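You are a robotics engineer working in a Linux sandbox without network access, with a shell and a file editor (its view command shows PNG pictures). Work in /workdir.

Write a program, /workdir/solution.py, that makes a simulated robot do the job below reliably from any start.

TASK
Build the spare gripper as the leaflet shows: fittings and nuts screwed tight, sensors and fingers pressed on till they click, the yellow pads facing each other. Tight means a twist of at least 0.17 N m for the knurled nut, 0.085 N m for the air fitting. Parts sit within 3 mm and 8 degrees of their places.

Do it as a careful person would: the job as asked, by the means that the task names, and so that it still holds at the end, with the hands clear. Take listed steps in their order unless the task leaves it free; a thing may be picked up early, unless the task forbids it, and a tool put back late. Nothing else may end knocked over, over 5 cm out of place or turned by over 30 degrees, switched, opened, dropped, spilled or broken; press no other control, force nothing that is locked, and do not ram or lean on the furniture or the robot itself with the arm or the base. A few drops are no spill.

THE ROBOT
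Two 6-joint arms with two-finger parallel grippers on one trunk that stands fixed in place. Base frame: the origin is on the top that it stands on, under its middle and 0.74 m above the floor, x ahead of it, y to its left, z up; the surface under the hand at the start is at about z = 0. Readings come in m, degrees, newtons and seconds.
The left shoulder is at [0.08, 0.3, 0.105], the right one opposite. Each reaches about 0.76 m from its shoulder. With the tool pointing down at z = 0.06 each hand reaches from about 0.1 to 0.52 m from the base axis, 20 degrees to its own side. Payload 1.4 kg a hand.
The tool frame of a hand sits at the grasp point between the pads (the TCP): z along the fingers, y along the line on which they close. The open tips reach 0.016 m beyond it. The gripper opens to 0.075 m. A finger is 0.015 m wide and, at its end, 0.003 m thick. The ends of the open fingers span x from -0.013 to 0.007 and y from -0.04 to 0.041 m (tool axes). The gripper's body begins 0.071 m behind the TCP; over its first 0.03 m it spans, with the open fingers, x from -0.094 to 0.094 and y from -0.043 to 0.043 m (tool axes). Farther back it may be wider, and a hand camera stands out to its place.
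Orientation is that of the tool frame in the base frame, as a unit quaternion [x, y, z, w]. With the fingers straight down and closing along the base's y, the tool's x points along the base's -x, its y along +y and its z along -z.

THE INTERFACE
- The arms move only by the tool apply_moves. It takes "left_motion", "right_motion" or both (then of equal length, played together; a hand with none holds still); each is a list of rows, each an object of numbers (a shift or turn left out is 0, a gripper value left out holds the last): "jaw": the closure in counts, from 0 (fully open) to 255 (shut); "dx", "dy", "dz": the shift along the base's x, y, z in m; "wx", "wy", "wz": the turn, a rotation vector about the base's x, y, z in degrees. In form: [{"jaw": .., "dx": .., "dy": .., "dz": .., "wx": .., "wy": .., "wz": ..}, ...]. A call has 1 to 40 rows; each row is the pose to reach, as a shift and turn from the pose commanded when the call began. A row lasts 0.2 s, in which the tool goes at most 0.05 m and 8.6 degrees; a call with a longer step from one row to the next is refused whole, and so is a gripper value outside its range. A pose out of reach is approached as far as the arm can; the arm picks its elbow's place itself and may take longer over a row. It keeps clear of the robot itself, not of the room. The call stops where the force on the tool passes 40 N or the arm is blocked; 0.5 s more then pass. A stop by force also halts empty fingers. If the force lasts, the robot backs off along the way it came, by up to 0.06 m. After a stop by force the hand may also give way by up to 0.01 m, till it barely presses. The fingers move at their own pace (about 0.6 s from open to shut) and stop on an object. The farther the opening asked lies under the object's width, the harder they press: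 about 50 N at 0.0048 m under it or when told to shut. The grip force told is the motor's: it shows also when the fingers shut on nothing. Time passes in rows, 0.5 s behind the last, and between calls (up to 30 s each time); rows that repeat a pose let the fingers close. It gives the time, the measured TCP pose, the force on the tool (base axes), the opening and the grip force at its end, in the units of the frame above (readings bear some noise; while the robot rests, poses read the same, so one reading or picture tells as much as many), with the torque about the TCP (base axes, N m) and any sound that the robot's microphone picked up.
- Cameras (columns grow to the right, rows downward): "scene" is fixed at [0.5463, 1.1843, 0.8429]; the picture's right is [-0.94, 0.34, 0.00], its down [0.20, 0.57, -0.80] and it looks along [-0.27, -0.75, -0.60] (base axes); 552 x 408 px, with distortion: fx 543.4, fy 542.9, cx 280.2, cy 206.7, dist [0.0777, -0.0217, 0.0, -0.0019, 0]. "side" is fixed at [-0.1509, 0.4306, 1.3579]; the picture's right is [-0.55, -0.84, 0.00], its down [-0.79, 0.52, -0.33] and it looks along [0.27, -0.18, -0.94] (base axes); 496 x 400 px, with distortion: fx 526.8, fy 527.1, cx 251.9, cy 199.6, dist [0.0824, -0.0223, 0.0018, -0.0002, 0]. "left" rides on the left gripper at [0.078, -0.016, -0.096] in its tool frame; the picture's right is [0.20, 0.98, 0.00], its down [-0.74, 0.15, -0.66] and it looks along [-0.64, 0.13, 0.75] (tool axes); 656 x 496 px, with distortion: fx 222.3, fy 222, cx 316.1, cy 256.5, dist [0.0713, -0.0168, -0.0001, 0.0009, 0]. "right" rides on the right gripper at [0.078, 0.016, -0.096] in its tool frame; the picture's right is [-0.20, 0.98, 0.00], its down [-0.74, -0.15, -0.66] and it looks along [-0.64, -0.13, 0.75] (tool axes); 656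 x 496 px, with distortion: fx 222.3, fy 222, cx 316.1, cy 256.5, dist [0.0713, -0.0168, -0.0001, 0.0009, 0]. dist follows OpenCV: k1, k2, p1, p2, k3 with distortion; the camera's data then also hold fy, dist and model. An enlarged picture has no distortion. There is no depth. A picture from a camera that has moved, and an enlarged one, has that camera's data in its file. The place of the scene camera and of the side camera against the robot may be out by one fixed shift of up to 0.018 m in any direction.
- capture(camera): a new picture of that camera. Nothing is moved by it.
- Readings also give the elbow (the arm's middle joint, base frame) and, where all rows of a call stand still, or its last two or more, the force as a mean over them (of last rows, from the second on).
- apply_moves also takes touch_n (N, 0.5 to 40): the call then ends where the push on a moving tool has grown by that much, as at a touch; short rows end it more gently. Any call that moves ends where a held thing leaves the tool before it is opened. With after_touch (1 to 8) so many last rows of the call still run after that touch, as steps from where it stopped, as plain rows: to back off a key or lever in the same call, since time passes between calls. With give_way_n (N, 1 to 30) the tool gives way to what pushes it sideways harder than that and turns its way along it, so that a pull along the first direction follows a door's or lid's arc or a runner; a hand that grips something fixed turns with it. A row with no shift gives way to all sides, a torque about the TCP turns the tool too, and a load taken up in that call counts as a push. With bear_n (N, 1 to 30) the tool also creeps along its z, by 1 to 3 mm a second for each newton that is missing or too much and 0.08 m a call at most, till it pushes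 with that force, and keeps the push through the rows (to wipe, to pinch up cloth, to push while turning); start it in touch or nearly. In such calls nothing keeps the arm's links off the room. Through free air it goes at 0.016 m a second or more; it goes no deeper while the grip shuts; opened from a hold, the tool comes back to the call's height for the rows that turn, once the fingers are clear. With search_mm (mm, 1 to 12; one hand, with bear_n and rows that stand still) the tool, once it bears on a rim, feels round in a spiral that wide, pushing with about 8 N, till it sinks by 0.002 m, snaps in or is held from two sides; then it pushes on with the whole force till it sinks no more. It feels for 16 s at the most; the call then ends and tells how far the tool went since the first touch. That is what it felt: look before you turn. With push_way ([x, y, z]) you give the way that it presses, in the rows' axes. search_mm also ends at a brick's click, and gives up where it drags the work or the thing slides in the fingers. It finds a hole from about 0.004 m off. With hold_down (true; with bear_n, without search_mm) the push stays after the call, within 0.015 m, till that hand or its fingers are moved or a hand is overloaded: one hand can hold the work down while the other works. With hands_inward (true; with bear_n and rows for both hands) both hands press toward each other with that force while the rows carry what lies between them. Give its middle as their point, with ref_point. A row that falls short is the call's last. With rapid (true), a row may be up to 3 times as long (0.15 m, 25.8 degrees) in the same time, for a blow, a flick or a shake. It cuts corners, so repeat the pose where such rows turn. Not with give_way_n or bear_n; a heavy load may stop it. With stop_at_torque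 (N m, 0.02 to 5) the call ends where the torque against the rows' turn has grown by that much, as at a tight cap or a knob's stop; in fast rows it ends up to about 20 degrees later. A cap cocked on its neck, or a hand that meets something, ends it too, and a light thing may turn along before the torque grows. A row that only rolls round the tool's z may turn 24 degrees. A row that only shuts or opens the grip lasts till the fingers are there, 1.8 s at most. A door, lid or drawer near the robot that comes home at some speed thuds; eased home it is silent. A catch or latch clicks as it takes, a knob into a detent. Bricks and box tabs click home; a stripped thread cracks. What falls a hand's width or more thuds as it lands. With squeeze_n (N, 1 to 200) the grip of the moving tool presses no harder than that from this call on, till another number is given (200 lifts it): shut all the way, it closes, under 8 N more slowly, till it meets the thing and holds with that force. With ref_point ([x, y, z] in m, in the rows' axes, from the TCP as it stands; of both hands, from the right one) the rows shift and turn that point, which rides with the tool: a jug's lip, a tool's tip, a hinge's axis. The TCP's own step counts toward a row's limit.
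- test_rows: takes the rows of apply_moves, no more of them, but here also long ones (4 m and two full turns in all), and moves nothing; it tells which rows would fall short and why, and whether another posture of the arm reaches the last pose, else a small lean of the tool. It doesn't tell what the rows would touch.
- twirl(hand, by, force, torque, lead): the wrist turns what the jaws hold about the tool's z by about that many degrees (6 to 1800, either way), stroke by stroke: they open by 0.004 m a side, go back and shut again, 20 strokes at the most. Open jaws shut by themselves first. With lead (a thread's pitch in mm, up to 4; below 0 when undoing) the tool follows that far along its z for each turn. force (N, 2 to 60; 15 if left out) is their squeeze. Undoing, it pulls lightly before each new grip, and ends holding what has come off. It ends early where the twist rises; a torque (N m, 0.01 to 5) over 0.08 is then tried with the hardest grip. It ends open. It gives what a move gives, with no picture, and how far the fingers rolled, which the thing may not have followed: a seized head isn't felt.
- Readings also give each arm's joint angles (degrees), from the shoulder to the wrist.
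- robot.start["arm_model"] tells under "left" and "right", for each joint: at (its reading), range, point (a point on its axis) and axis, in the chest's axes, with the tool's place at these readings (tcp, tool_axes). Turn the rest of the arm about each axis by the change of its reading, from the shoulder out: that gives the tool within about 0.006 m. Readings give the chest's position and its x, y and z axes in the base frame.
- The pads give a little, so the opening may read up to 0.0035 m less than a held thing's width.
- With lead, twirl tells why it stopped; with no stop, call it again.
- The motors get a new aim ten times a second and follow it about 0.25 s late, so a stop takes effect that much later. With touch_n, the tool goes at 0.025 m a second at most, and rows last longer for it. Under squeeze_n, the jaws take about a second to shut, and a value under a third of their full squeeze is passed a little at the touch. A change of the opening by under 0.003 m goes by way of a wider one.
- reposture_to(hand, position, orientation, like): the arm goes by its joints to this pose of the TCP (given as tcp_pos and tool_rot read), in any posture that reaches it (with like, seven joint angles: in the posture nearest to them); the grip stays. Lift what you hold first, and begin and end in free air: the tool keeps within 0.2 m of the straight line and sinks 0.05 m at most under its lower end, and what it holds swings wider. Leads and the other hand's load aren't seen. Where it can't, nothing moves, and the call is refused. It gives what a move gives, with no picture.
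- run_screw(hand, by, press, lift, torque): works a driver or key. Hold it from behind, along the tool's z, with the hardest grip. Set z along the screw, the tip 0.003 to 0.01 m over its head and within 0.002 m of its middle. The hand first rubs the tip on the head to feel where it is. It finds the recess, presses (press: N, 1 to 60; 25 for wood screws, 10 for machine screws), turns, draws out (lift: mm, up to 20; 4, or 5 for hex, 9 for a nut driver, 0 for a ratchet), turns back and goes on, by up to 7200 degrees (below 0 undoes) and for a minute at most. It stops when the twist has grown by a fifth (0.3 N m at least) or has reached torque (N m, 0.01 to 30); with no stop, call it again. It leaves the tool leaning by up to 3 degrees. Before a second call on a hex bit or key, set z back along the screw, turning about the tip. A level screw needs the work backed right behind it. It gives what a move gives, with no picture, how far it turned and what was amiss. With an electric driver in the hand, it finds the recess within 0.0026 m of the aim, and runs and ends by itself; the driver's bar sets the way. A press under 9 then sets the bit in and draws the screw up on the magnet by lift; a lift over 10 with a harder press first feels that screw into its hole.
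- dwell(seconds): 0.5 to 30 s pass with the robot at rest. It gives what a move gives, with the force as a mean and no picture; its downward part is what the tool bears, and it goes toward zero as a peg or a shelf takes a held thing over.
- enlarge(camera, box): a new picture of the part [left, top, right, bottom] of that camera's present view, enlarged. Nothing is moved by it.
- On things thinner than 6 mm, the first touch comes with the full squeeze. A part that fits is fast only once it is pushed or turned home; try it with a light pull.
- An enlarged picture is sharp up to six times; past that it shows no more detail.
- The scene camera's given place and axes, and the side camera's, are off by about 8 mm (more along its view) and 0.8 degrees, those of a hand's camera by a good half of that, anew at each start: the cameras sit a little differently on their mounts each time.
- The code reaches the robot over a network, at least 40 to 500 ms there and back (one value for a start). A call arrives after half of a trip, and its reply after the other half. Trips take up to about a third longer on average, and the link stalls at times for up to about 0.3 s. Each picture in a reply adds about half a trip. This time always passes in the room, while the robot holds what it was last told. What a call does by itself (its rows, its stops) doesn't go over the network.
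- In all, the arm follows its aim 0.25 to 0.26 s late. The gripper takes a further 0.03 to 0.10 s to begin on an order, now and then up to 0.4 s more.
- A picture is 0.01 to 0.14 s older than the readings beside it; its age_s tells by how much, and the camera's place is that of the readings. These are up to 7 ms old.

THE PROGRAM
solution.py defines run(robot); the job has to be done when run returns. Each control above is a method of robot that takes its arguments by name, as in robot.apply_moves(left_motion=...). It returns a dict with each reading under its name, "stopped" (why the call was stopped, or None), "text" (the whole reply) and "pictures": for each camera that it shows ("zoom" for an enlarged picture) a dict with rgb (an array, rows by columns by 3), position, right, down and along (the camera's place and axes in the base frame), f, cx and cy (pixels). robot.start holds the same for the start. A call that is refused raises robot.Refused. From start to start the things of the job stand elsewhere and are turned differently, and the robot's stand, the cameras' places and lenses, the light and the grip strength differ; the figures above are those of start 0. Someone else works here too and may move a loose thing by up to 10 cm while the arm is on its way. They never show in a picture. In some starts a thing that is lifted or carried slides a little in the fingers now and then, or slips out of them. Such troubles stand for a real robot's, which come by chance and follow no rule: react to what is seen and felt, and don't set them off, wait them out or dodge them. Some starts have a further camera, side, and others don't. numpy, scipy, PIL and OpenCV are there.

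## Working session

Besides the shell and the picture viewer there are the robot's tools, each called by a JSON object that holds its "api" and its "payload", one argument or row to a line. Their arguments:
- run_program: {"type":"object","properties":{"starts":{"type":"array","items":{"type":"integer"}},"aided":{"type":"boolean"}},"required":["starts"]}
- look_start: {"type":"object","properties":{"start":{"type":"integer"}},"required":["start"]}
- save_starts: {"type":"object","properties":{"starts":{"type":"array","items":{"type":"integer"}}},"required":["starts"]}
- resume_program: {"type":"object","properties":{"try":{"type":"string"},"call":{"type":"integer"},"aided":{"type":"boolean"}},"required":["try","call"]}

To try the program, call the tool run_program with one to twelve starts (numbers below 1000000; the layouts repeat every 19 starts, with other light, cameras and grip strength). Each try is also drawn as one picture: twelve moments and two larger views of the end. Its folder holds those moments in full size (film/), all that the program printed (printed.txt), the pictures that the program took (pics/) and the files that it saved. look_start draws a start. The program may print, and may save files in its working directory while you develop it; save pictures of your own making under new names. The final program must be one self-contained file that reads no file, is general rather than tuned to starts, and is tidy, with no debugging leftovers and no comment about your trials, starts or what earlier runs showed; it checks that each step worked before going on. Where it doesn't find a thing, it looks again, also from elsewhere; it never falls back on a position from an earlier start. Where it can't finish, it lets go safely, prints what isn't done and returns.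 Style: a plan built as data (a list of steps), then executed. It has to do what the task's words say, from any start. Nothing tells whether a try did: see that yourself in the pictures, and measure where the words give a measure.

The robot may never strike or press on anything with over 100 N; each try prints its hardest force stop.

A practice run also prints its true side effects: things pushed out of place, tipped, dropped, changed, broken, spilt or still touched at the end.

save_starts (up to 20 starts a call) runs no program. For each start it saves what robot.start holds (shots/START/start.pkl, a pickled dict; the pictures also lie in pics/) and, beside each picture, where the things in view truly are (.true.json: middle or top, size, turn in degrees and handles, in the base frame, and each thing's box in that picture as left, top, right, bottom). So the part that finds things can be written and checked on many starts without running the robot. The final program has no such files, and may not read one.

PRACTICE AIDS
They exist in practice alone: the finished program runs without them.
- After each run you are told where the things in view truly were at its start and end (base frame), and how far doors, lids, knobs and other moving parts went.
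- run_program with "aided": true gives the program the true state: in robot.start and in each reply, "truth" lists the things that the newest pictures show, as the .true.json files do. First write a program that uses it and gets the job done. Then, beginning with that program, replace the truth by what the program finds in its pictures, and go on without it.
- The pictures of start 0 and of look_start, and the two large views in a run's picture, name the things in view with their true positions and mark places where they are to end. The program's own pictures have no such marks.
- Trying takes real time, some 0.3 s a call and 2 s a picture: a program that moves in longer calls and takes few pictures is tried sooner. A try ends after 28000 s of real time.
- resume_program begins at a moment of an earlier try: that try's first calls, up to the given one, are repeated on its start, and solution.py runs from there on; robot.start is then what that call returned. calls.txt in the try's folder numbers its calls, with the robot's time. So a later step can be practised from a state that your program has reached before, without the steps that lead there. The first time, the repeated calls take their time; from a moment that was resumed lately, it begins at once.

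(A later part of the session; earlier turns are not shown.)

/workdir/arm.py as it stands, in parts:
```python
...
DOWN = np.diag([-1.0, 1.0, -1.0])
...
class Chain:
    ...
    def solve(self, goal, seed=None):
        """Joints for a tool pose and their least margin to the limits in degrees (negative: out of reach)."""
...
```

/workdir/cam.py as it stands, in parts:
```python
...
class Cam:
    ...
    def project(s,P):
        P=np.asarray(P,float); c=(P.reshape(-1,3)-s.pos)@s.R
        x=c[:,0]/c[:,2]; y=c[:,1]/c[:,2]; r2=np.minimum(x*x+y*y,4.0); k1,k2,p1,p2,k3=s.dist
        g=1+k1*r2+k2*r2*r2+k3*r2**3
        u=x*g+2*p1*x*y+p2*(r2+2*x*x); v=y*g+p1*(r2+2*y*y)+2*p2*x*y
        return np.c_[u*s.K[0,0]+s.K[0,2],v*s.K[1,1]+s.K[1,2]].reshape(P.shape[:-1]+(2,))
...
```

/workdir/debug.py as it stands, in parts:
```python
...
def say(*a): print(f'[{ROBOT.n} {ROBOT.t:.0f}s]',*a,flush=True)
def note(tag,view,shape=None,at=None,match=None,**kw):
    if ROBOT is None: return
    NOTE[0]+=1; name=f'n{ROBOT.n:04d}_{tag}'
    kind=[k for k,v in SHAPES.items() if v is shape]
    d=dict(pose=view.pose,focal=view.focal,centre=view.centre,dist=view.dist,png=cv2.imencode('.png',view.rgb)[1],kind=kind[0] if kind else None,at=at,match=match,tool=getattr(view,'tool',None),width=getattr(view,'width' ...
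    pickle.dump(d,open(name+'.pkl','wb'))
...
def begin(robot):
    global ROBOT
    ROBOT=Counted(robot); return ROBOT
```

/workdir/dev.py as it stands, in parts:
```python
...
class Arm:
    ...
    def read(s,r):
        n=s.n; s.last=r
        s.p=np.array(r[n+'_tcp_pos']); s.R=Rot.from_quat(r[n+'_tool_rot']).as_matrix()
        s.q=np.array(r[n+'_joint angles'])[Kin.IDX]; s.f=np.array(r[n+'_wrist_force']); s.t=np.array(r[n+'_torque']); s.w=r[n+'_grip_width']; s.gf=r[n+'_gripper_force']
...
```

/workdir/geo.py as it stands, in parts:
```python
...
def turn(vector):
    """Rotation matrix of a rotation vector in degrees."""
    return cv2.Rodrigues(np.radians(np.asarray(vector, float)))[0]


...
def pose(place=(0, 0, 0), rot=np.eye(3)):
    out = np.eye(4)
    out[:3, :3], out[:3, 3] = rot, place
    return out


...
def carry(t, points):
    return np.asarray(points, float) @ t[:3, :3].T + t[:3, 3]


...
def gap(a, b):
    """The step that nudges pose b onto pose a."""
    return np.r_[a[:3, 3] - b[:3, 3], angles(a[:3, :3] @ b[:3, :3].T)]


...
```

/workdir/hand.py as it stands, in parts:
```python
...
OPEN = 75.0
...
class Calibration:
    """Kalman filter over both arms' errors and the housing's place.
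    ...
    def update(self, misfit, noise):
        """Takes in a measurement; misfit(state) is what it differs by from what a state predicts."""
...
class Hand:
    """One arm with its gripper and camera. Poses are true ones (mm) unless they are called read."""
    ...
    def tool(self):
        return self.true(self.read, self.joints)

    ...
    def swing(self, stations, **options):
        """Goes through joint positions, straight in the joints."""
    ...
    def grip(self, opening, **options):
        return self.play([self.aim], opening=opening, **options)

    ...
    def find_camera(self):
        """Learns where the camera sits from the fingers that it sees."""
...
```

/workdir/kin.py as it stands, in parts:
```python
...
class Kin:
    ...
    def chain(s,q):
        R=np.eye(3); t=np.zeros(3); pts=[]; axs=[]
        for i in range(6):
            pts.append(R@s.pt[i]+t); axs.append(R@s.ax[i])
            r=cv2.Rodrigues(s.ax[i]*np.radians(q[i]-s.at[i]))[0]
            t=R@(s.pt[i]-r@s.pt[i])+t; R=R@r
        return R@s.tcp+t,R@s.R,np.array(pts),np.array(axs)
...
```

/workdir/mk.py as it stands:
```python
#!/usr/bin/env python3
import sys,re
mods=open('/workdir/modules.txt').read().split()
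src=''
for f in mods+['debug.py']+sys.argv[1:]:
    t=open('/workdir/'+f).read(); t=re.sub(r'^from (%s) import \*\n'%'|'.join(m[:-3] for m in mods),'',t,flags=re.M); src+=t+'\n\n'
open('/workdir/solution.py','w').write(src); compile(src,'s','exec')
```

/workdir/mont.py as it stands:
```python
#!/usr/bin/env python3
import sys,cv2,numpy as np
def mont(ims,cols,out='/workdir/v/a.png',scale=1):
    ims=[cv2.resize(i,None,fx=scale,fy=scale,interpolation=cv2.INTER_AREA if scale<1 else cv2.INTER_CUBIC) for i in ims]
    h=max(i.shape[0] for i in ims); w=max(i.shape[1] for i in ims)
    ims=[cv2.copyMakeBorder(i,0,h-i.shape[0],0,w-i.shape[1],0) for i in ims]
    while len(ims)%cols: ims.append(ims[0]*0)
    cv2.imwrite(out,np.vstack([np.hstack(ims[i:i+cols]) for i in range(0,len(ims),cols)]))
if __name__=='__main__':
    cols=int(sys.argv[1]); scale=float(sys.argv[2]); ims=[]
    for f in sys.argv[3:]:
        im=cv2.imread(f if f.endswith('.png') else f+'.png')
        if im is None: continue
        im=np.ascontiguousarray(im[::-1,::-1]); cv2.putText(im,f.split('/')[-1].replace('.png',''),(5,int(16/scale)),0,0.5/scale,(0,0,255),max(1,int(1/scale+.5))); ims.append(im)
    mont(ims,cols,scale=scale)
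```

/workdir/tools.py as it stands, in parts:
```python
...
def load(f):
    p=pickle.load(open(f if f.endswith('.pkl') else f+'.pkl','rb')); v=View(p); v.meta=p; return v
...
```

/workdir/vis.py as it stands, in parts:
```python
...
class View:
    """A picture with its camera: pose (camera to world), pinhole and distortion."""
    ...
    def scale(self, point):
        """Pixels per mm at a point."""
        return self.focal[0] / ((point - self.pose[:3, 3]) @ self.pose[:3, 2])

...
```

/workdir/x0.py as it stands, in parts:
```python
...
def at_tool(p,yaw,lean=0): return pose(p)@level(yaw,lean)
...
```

View /workdir/v/a.png

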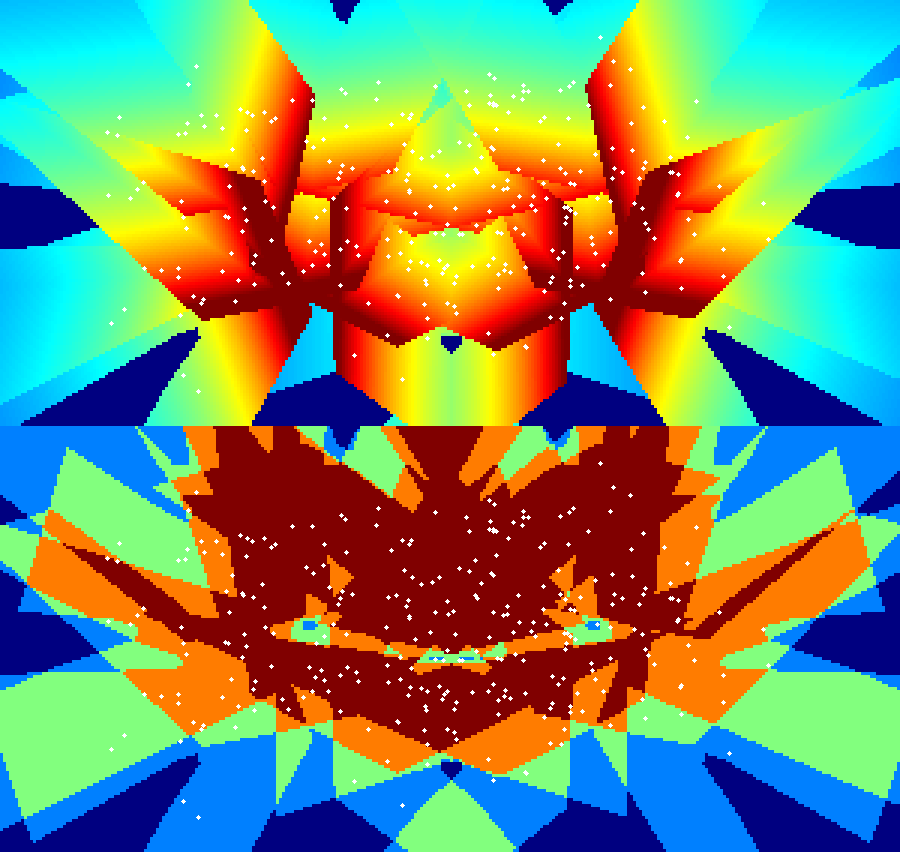

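```bash
cd /workdir && cat > x1.py <<'E'
SURVEY=[(360,290,235,0,20),(340,130,235,-25,20),(180,130,185,-100,13),(215,170,175,-40,7),(350,300,190,65,22),(215,330,150,100,25),(235,300,165,0,5)]
def pack(p): return {**{k:v for k,v in p.items() if k!='rgb'},'png':cv2.imencode('.png',p['rgb'])[1]}
class Rec:
    def __init__(s,robot): s.__dict__.update(robot=robot,start=robot.start,Refused=robot.Refused,log=[])
    def __getattr__(s,name):
        f=getattr(s.robot,name)
        def call(**kw):
            r=f(**kw); s.log.append((name,kw,{**r,'pictures':{k:pack(p) for k,p in r.get('pictures',{}).items()}})); return r
        return call
def run(robot):
    t0=time.time(); rec=Rec(robot); robot=begin(rec); cal=Calibration(); hands={s:Hand(robot,s,cal) for s in('left','right')}
    for s,h in hands.items():
        k=1 if s=='left' else -1
        for i,(x,y,z,b,l) in enumerate(SURVEY):
            q,m=h.chain.solve(at_tool((x,y*k,z),b*k,l)); h.swing([q,q],opening=OPEN)
            if i==0: h.find_camera(); h.grip(OPEN)
            robot.enlarge(camera=s,box=[108,0,548,333]); say(s,i,round(m,1),gap(h.read,h.aim),time.time()-t0)
    pickle.dump(dict(start={**robot.start,'pictures':{k:pack(p) for k,p in robot.start['pictures'].items()}},log=rec.log),open('survey.pkl','wb'))
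    print('wall',t0,time.time())
E
./mk.py x0.py x1.py
```

```text
(no output)
```

{"api": "run_program", "payload": {
  "starts": [0,1,6],
  "aided": true
}}

```text
start 0: the program ran to its end; ended at 53 s after 38 calls; force stops 0; side effects: none; picture: runs/018_start0/film.png
truly, at the start (base frame, m): gripper housing middle [0.363, 0.182, 0.03], turned -91.0 degrees; pinion middle [0.295, 0.058, 0.013], turned 160.0 degrees; gripper cover middle [0.439, 0.409, 0.016], turned -98.0 degrees; toothed jaw middle [0.187, 0.452, 0.018], turned -20.0 degrees; dowel pin middle [0.23, -0.189, 0.014], turned 55.0 degrees; toothed jaw middle [0.483, 0.263, 0.018], turned -89.0 degrees; dowel pin middle [0.2, -0.091, 0.014], turned 20.0 degrees; gripper finger middle [0.429, 0.571, 0.034], turned -34.0 degrees; knurled nut middle [0.298, -0.066, 0.009], turned 117.0 degrees; air fitting middle [0.251, 0.104, 0.018], turned -146.0 degrees; jaw sensor middle [0.501, 0.181, 0.024], turned 33.0 degrees; gripper finger middle [0.34, 0.368, 0.034], turned 63.0 degrees; knurled nut middle [0.226, 0.21, 0.009], turned 99.0 degrees; air fitting middle [0.526, -0.066, 0.018], turned 160.0 degrees; jaw sensor middle [0.386, 0.047, 0.024], turned 122.0 degrees; cover rest middle [0.439, 0.409, 0.006], turned -98.0 degrees
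truly, at the end (base frame, m): gripper housing middle [0.363, 0.182, 0.03], turned -91.0 degrees; pinion middle [0.295, 0.058, 0.013], turned 160.0 degrees; gripper cover middle [0.439, 0.409, 0.016], turned -98.0 degrees; toothed jaw middle [0.187, 0.452, 0.018], turned -20.0 degrees; dowel pin middle [0.23, -0.189, 0.014], turned 55.0 degrees; toothed jaw middle [0.483, 0.263, 0.018], turned -89.0 degrees; dowel pin middle [0.2, -0.091, 0.014], turned 20.0 degrees; gripper finger middle [0.429, 0.571, 0.034], turned -34.0 degrees; knurled nut middle [0.298, -0.066, 0.009], turned 117.0 degrees; air fitting middle [0.251, 0.104, 0.018], turned -146.0 degrees; jaw sensor middle [0.501, 0.181, 0.024], turned 33.0 degrees; gripper finger middle [0.34, 0.368, 0.034], turned 63.0 degrees; knurled nut middle [0.226, 0.21, 0.009], turned 99.0 degrees; air fitting middle [0.526, -0.066, 0.018], turned 160.0 degrees; jaw sensor middle [0.386, 0.047, 0.024], turned 122.0 degrees; cover rest middle [0.439, 0.409, 0.006], turned -98.0 degrees
[7 8s] left 0 6.7 [ 0.24  1.13 -1.07 -0.07  0.04  0.12] 7.630028963088989
[9 10s] left 1 5.9 [ 0.31  1.2  -1.9   0.04  0.02 -0.12] 9.311786413192749
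[11 13s] left 2 5.4 [ 0.92 -1.12  1.64  0.11 -0.35  0.31] 11.54781460762024
[13 16s] left 3 6.3 [-1.22 -1.35  1.96 -0.68 -0.02 -0.51] 13.384101867675781
[15 20s] left 4 5.1 [-2.35 -1.46 -0.43 -0.36  0.09 -0.19] 16.20876407623291
[17 22s] left 5 -3.0 [36.84 -7.85 10.41 -1.64  0.09 -9.05] 17.96573567390442
[19 26s] left 6 5.7 [17.18 -0.77  7.15 -0.98  0.76 -4.15] 20.336912631988525
[26 34s] right 0 6.7 [-0.67  1.14  0.8  -0.04 -0.02 -0.13] 26.795758962631226
[28 36s] right 1 5.9 [-1.97 -0.96  0.18  0.22 -0.11  0.12] 28.34807586669922
[30 39s] right 2 5.4 [ 3.75  1.18  0.4  -0.18 -0.39 -0.14] 30.724135160446167
[32 42s] right 3 6.3 [-2.05 -0.59  0.11  0.45  0.21  0.81] 32.71628451347351
[34 46s] right 4 5.1 [ 0.25  0.05 -1.07  0.15  0.04 -0.14] 35.34602904319763
[36 48s] right 5 -3.0 [38.78  6.14 11.84  1.65 -0.25  9.18] 36.710668087005615
[38 52s] right 6 5.7 [15.31  2.94  6.1   0.95  0.9   4.23] 39.0087149143219
wall 1797872625.9340494 1797872665.0390737

start 1: the program ran to its end; ended at 46 s after 38 calls; force stops 0; side effects: none; picture: runs/018_start1/film.png
truly, at the start (base frame, m): gripper housing middle [0.39, 0.03, 0.03], turned -179.0 degrees; pinion middle [0.513, -0.206, 0.013], turned 94.0 degrees; gripper cover middle [0.483, 0.229, 0.016], turned -82.0 degrees; toothed jaw middle [0.436, 0.379, 0.018], turned -129.0 degrees; dowel pin middle [0.478, -0.073, 0.014], turned -164.0 degrees; toothed jaw middle [0.3, 0.21, 0.018], turned -108.0 degrees; dowel pin middle [0.315, -0.268, 0.014], turned -79.0 degrees; gripper finger middle [0.203, 0.01, 0.034], turned 5.0 degrees; knurled nut middle [0.324, -0.379, 0.009], turned -79.0 degrees; air fitting middle [0.277, -0.325, 0.018], turned -46.0 degrees; jaw sensor middle [0.401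, -0.073, 0.024], turned 116.0 degrees; gripper finger middle [0.231, 0.224, 0.034], turned -139.0 degrees; knurled nut middle [0.261, -0.086, 0.009], turned 161.0 degrees; air fitting middle [0.243, -0.238, 0.018], turned 84.0 degrees; jaw sensor middle [0.382, -0.156, 0.024], turned -24.0 degrees; pin holder middle [0.403, -0.27, 0.013], turned -90.0 degrees
truly, at the end (base frame, m): gripper housing middle [0.39, 0.03, 0.03], turned -179.0 degrees; pinion middle [0.513, -0.206, 0.013], turned 94.0 degrees; gripper cover middle [0.483, 0.229, 0.016], turned -82.0 degrees; toothed jaw middle [0.436, 0.379, 0.018], turned -129.0 degrees; dowel pin middle [0.478, -0.073, 0.014], turned -164.0 degrees; toothed jaw middle [0.3, 0.21, 0.018], turned -108.0 degrees; dowel pin middle [0.315, -0.268, 0.014], turned -79.0 degrees; gripper finger middle [0.203, 0.01, 0.034], turned 5.0 degrees; knurled nut middle [0.324, -0.379, 0.009], turned -79.0 degrees; air fitting middle [0.277, -0.325, 0.018], turned -46.0 degrees; jaw sensor middle [0.401, -0.073, 0.024], turned 116.0 degrees; gripper finger middle [0.231, 0.224, 0.034], turned -139.0 degrees; knurled nut middle [0.261, -0.086, 0.009], turned 161.0 degrees; air fitting middle [0.243, -0.238, 0.018], turned 84.0 degrees; jaw sensor middle [0.382, -0.156, 0.024], turned -24.0 degrees; heat sink middle [0.283, 0.458, 0.027], turned -86.0 degrees
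[7 7s] left 0 6.6 [ 1.38 -1.07  1.29 -0.06 -0.04  0.01] 6.835374593734741
[9 9s] left 1 5.7 [-2.33  1.15  1.14 -0.28 -0.34 -0.1 ] 8.437346458435059
[11 12s] left 2 5.4 [ 1.85 -1.26  0.23  0.22 -0.24  0.54] 10.734962701797485
[13 14s] left 3 6.2 [-3.28  0.61  0.43 -0.07  0.41 -0.75] 12.484697580337524
[15 18s] left 4 5.0 [-2.98  0.37 -2.97  0.    0.16 -0.2 ] 15.475293159484863
[17 20s] left 5 -3.1 [ 45.66  -8.4   15.63  -2.13   0.18 -11.41] 17.152246475219727
[19 23s] left 6 5.6 [21.32 -2.99  6.97 -1.42  1.   -4.94] 19.332530736923218
[26 30s] right 0 6.6 [-1.7  -0.68 -1.85  0.04  0.09  0.08] 24.989981651306152
[28 32s] right 1 5.8 [-0.83  3.24  0.45  0.15 -0.    0.12] 26.413175344467163
[30 34s] right 2 5.4 [ 3.17 -1.97  0.27 -0.15 -0.08 -0.36] 28.382225036621094
[32 37s] right 3 6.2 [-1.56 -0.29  1.67  0.18  0.09  0.4 ] 30.404502391815186
[34 41s] right 4 5.0 [-2.07 -0.36 -0.46  0.01  0.02  0.04] 32.62689232826233
[36 42s] right 5 -3.1 [47.8  11.37 15.46  2.07  0.16 11.73] 34.19256782531738
[38 46s] right 6 5.6 [18.9   2.94  5.93  1.31  1.21  5.04] 36.308085441589355
wall 1797872626.593594 1797872663.0006294

start 6: the program ran to its end; ended at 51 s after 38 calls; force stops 0; side effects: none; picture: runs/018_start6/film.png
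truly, at the start (base frame, m): gripper housing middle [0.361, -0.192, 0.03], turned -102.0 degrees; pinion middle [0.163, -0.325, 0.013], turned -131.0 degrees; gripper cover middle [0.459, 0.065, 0.016], turned -98.0 degrees; toothed jaw middle [0.261, 0.024, 0.018], turned -87.0 degrees; dowel pin middle [0.448, -0.357, 0.014], turned 8.0 degrees; toothed jaw middle [0.248, 0.171, 0.018], turned -133.0 degrees; dowel pin middle [0.268, -0.331, 0.014], turned -38.0 degrees; gripper finger middle [0.059, -0.073, 0.034], turned 69.0 degrees; knurled nut middle [0.327, -0.381, 0.009], turned 153.0 degrees; air fitting middle [0.259, -0.408, 0.018], turned 170.0 degrees; jaw sensor middle [0.481, -0.411, 0.024], turned 3.0 degrees; gripper finger middle [0.172, -0.2, 0.034], turned -170.0 degrees; knurled nut middle [0.189, -0.455, 0.009], turned 101.0 degrees; air fitting middle [0.311, -0.522, 0.009], turned 111.0 degrees; jaw sensor middle [0.475, -0.231, 0.024], turned 174.0 degrees; yellow load plug middle [0.448, 0.297, 0.028], turned 0.0 degrees
truly, at the end (base frame, m): gripper housing middle [0.361, -0.192, 0.03], turned -102.0 degrees; pinion middle [0.163, -0.325, 0.013], turned -131.0 degrees; gripper cover middle [0.459, 0.065, 0.016], turned -98.0 degrees; toothed jaw middle [0.261, 0.024, 0.018], turned -87.0 degrees; dowel pin middle [0.448, -0.357, 0.014], turned 8.0 degrees; toothed jaw middle [0.248, 0.171, 0.018], turned -133.0 degrees; dowel pin middle [0.268, -0.331, 0.014], turned -38.0 degrees; gripper finger middle [0.059, -0.073, 0.034], turned 69.0 degrees; knurled nut middle [0.327, -0.381, 0.009], turned 153.0 degrees; air fitting middle [0.259, -0.408, 0.018], turned 170.0 degrees; jaw sensor middle [0.481, -0.411, 0.024], turned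 3.0 degrees; gripper finger middle [0.172, -0.2, 0.034], turned -170.0 degrees; knurled nut middle [0.189, -0.455, 0.009], turned 101.0 degrees; air fitting middle [0.311, -0.522, 0.009], turned 111.0 degrees; jaw sensor middle [0.475, -0.231, 0.024], turned 174.0 degrees; heat sink middle [0.283, 0.33, 0.027], turned -93.0 degrees
[7 7s] left 0 6.6 [-0.28 -1.27 -0.56 -0.3   0.04  0.02] 6.8903608322143555
[9 9s] left 1 5.8 [-0.94  0.52  0.54 -0.05 -0.05 -0.22] 8.469723224639893
[11 12s] left 2 5.4 [ 1.89 -0.64 -0.72 -0.02 -0.16  0.13] 10.850597143173218
[13 15s] left 3 6.2 [-1.16 -0.02  0.06 -0.1   0.16 -0.28] 12.758845567703247
[15 19s] left 4 5.1 [ 0.08 -0.4   0.31  0.02 -0.05 -0.11] 16.04413104057312
[17 21s] left 5 -3.0 [ 47.45  -8.75  16.37  -1.85   0.02 -11.86] 17.675575256347656
[19 24s] left 6 5.6 [18.31 -3.53  6.59 -1.36  1.3  -5.39] 20.07387638092041
[26 33s] right 0 6.6 [ 1.58 -0.73  1.47  0.06  0.03 -0.16] 26.768372058868408
[28 35s] right 1 5.8 [-1.6  -2.16  1.28  0.35 -0.08  0.14] 28.419835329055786
[30 38s] right 2 5.4 [ 1.85  1.95 -0.7  -0.31 -0.51 -0.59] 30.811365127563477
[32 41s] right 3 6.3 [-1.27  1.38 -1.15  0.2  -0.02  0.55] 32.705676794052124
[34 45s] right 4 5.1 [ 0.22  0.79 -0.27  0.24  0.08  0.37] 35.20393371582031
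[36 47s] right 5 -3.1 [45.61  9.44 17.08  1.94 -0.24 11.79] 36.761170387268066
[38 50s] right 6 5.7 [19.31  2.24  7.83  1.41  1.21  4.87] 39.36030197143555
wall 1797872627.7756417 1797872667.2246187
```

```bash
cd /workdir; ls runs | tail -4; for d in $(ls -d runs/* | tail -3); do tail -3 $d/printed.txt; done
```

```text
017_start2
018_start0
018_start1
018_start6
[36 48s] right 5 -3.0 [38.78  6.14 11.84  1.65 -0.25  9.18] 36.710668087005615
[38 52s] right 6 5.7 [15.31  2.94  6.1   0.95  0.9   4.23] 39.0087149143219
wall 1797872625.9340494 1797872665.0390737
[36 42s] right 5 -3.1 [47.8  11.37 15.46  2.07  0.16 11.73] 34.19256782531738
[38 46s] right 6 5.6 [18.9   2.94  5.93  1.31  1.21  5.04] 36.308085441589355
wall 1797872626.593594 1797872663.0006294
[36 47s] right 5 -3.1 [45.61  9.44 17.08  1.94 -0.24 11.79] 36.761170387268066
[38 50s] right 6 5.7 [19.31  2.24  7.83  1.41  1.21  4.87] 39.36030197143555
wall 1797872627.7756417 1797872667.2246187
```

```bash
cd /workdir; python3 - <<'E'
import pickle
from hand import *
np.set_printoptions(precision=1,suppress=True,linewidth=200)
d=pickle.load(open('shots/2/start.pkl','rb'))
class R: start=d
h=Hand(R,'left',Calibration())
def at_tool(p,yaw,lean=0): return pose(p,turn(Z*yaw)@turn(-Y*lean)@DOWN)
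for c in [(215,330,150,100,25),(215,330,150,100,15),(215,330,130,100,15),(260,330,150,100,15),(260,330,150,100,20),(215,330,150,90,20),(240,320,150,95,18),(250,320,140,105,16),(240,320,140,100,16)]:
    t=at_tool(c[:3],*c[3:]); print(c,*h.chain.solve(t),(t@h.seat)[:3,3])
E
./mont.py 4 0.5 $(ls runs/018_start1/pics/*zoom*.png | head -20); ls runs/018_start1/pics | head -50
```

```text
(215, 330, 150, 100, 25) [  0.  -22.8 116.3  91.1 114.6 101. ] -3.055562714779583 [250.1 223.1 204.2]
(215, 330, 150, 100, 15) [-10.7 -24.5 116.7  87.7 105.   89.2] 0.33890069545482504 [248.2 234.1 222.7]
(215, 330, 130, 100, 15) [-10.7 -25.3 121.7  83.4 105.   89.2] 4.614075293366909 [248.2 234.1 202.7]
(260, 330, 150, 100, 15) [ -8.4 -14.7 110.4  84.8 105.   91.7] 3.2030890960704284 [293.2 234.1 222.7]
(260, 330, 150, 100, 20) [ -4.1 -14.  110.   86.1 109.9  96.2] 1.8596609232086223 [294.2 228.2 213.7]
(215, 330, 150, 90, 20) [ -5.3 -25.5 117.4  86.2 109.9  84.4] 1.7902953734600686 [231.  223.8 213.7]
(240, 320, 150, 95, 18) [ -3.3 -19.3 113.6  86.3 108.   91.8] 1.7413547104162177 [265.  217.9 217.4]
(250, 320, 140, 105, 16) [ -4.9 -16.6 114.   85.5 105.7 100.5] 2.5495857003291604 [291.7 226.1 211. ]
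(240, 320, 140, 100, 16) [ -5.2 -19.3 115.8  84.8 105.9  95. ] 3.156346607363915 [273.4 222.8 211. ]
000_left.json
000_left.png
000_right.json
000_right.png
000_scene.json
000_scene.png
000_side.json
000_side.png
003_zoom.json
003_zoom.png
005_zoom.json
005_zoom.png
008_zoom.json
008_zoom.png
010_zoom.json
010_zoom.png
012_zoom.json
012_zoom.png
015_zoom.json
015_zoom.png
018_zoom.json
018_zoom.png
020_zoom.json
020_zoom.png
023_zoom.json
023_zoom.png
026_zoom.json
026_zoom.png
028_zoom.json
028_zoom.png
031_zoom.json
031_zoom.png
033_zoom.json
033_zoom.png
035_zoom.json
035_zoom.png
038_zoom.json
038_zoom.png
040_zoom.json
040_zoom.png
043_zoom.json
043_zoom.png
045_zoom.json
045_zoom.png
```

View /workdir/v/a.png

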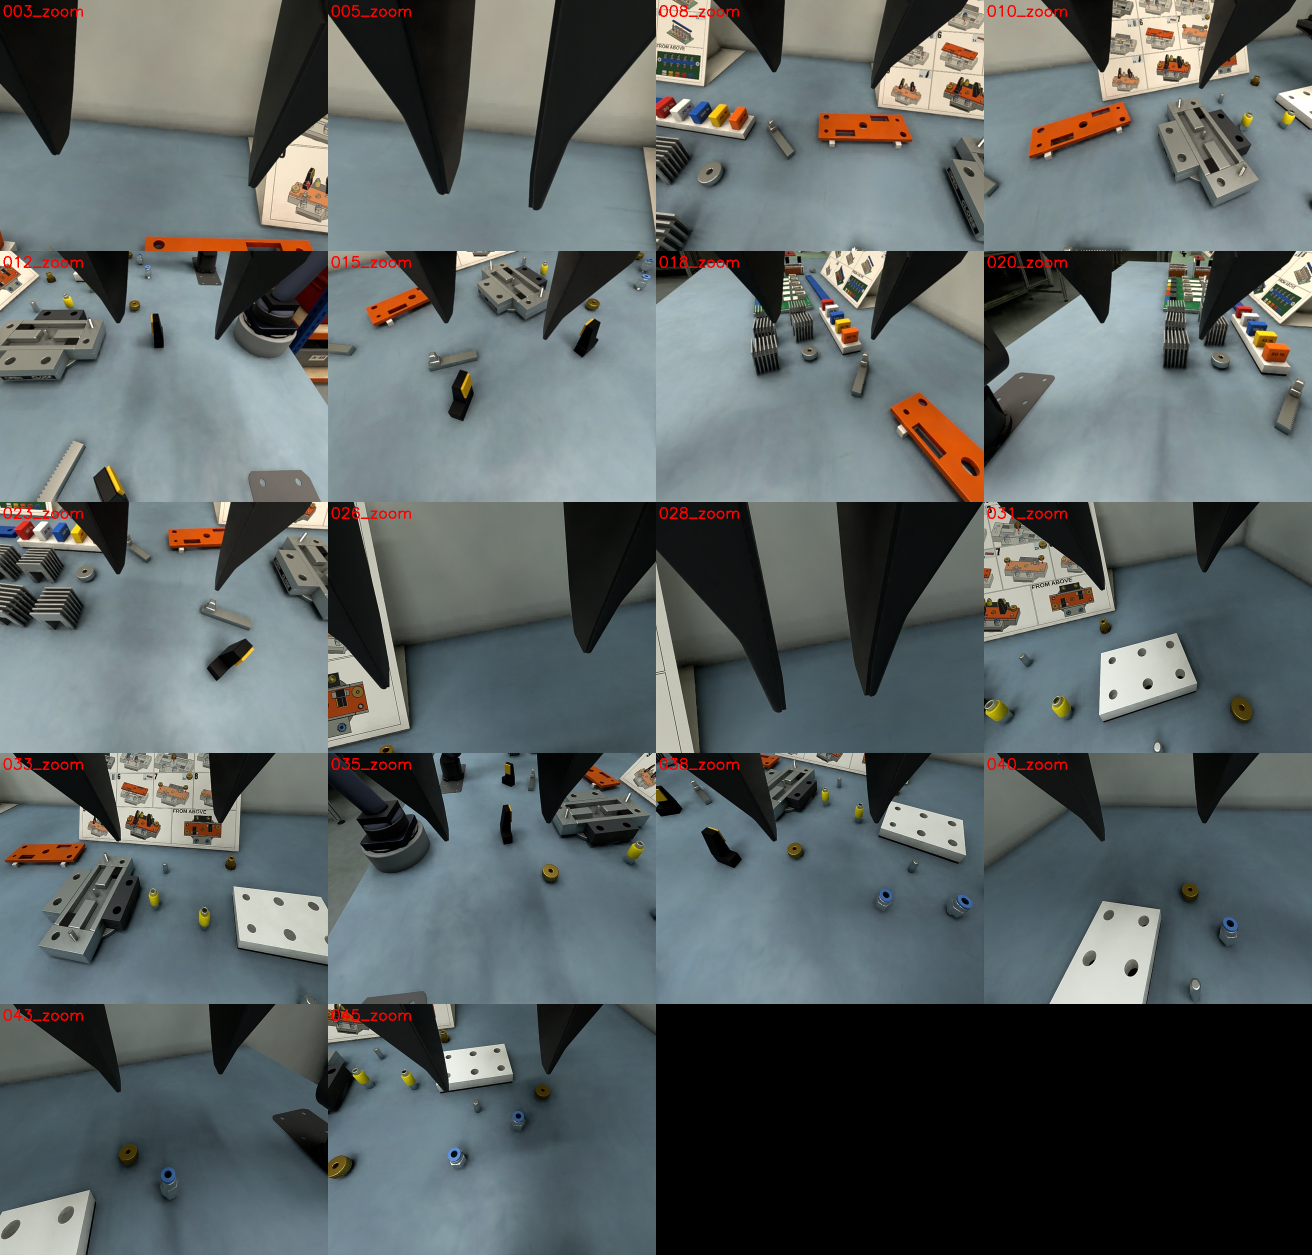

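```bash
cd /workdir && python3 - <<'E'
s=open('x1.py').read()
s=s.replace("(215,330,150,100,25)","(225,330,130,100,15)")
s=s.replace("    pickle.dump(dict(start","""    r=robot.robot.robot
    for s,h in hands.items():
        for cam in ('scene','side'):
            if cam in robot.start['pictures']:
                v=View(robot.start['pictures'][cam]); c=v.project(carry(h.tool,(0,0,-90))); w=v.scale(h.tool[:3,3])*170
                b=np.r_[c-(w*1.3,w),c+(w*1.3,w)]; b=np.clip(b,0,np.tile(v.rgb.shape[1::-1],2))
                try: p=r.enlarge(camera=cam,box=[int(a) for a in b])['pictures']['zoom']; note('geo_'+s+cam,View(p),hand=h.read,joints=h.joints)
                except Exception as e: print(e)
    pickle.dump(dict(start""").replace("say(s,i,round(m,1),gap(h.read,h.aim),time.time()-t0)","e=gap(h.read,h.aim); np.abs(e).max()>5 and say(s,i,e)")
open('x1.py','w').write(s)
E
./mk.py x0.py x1.py
```

```text
(no output)
```

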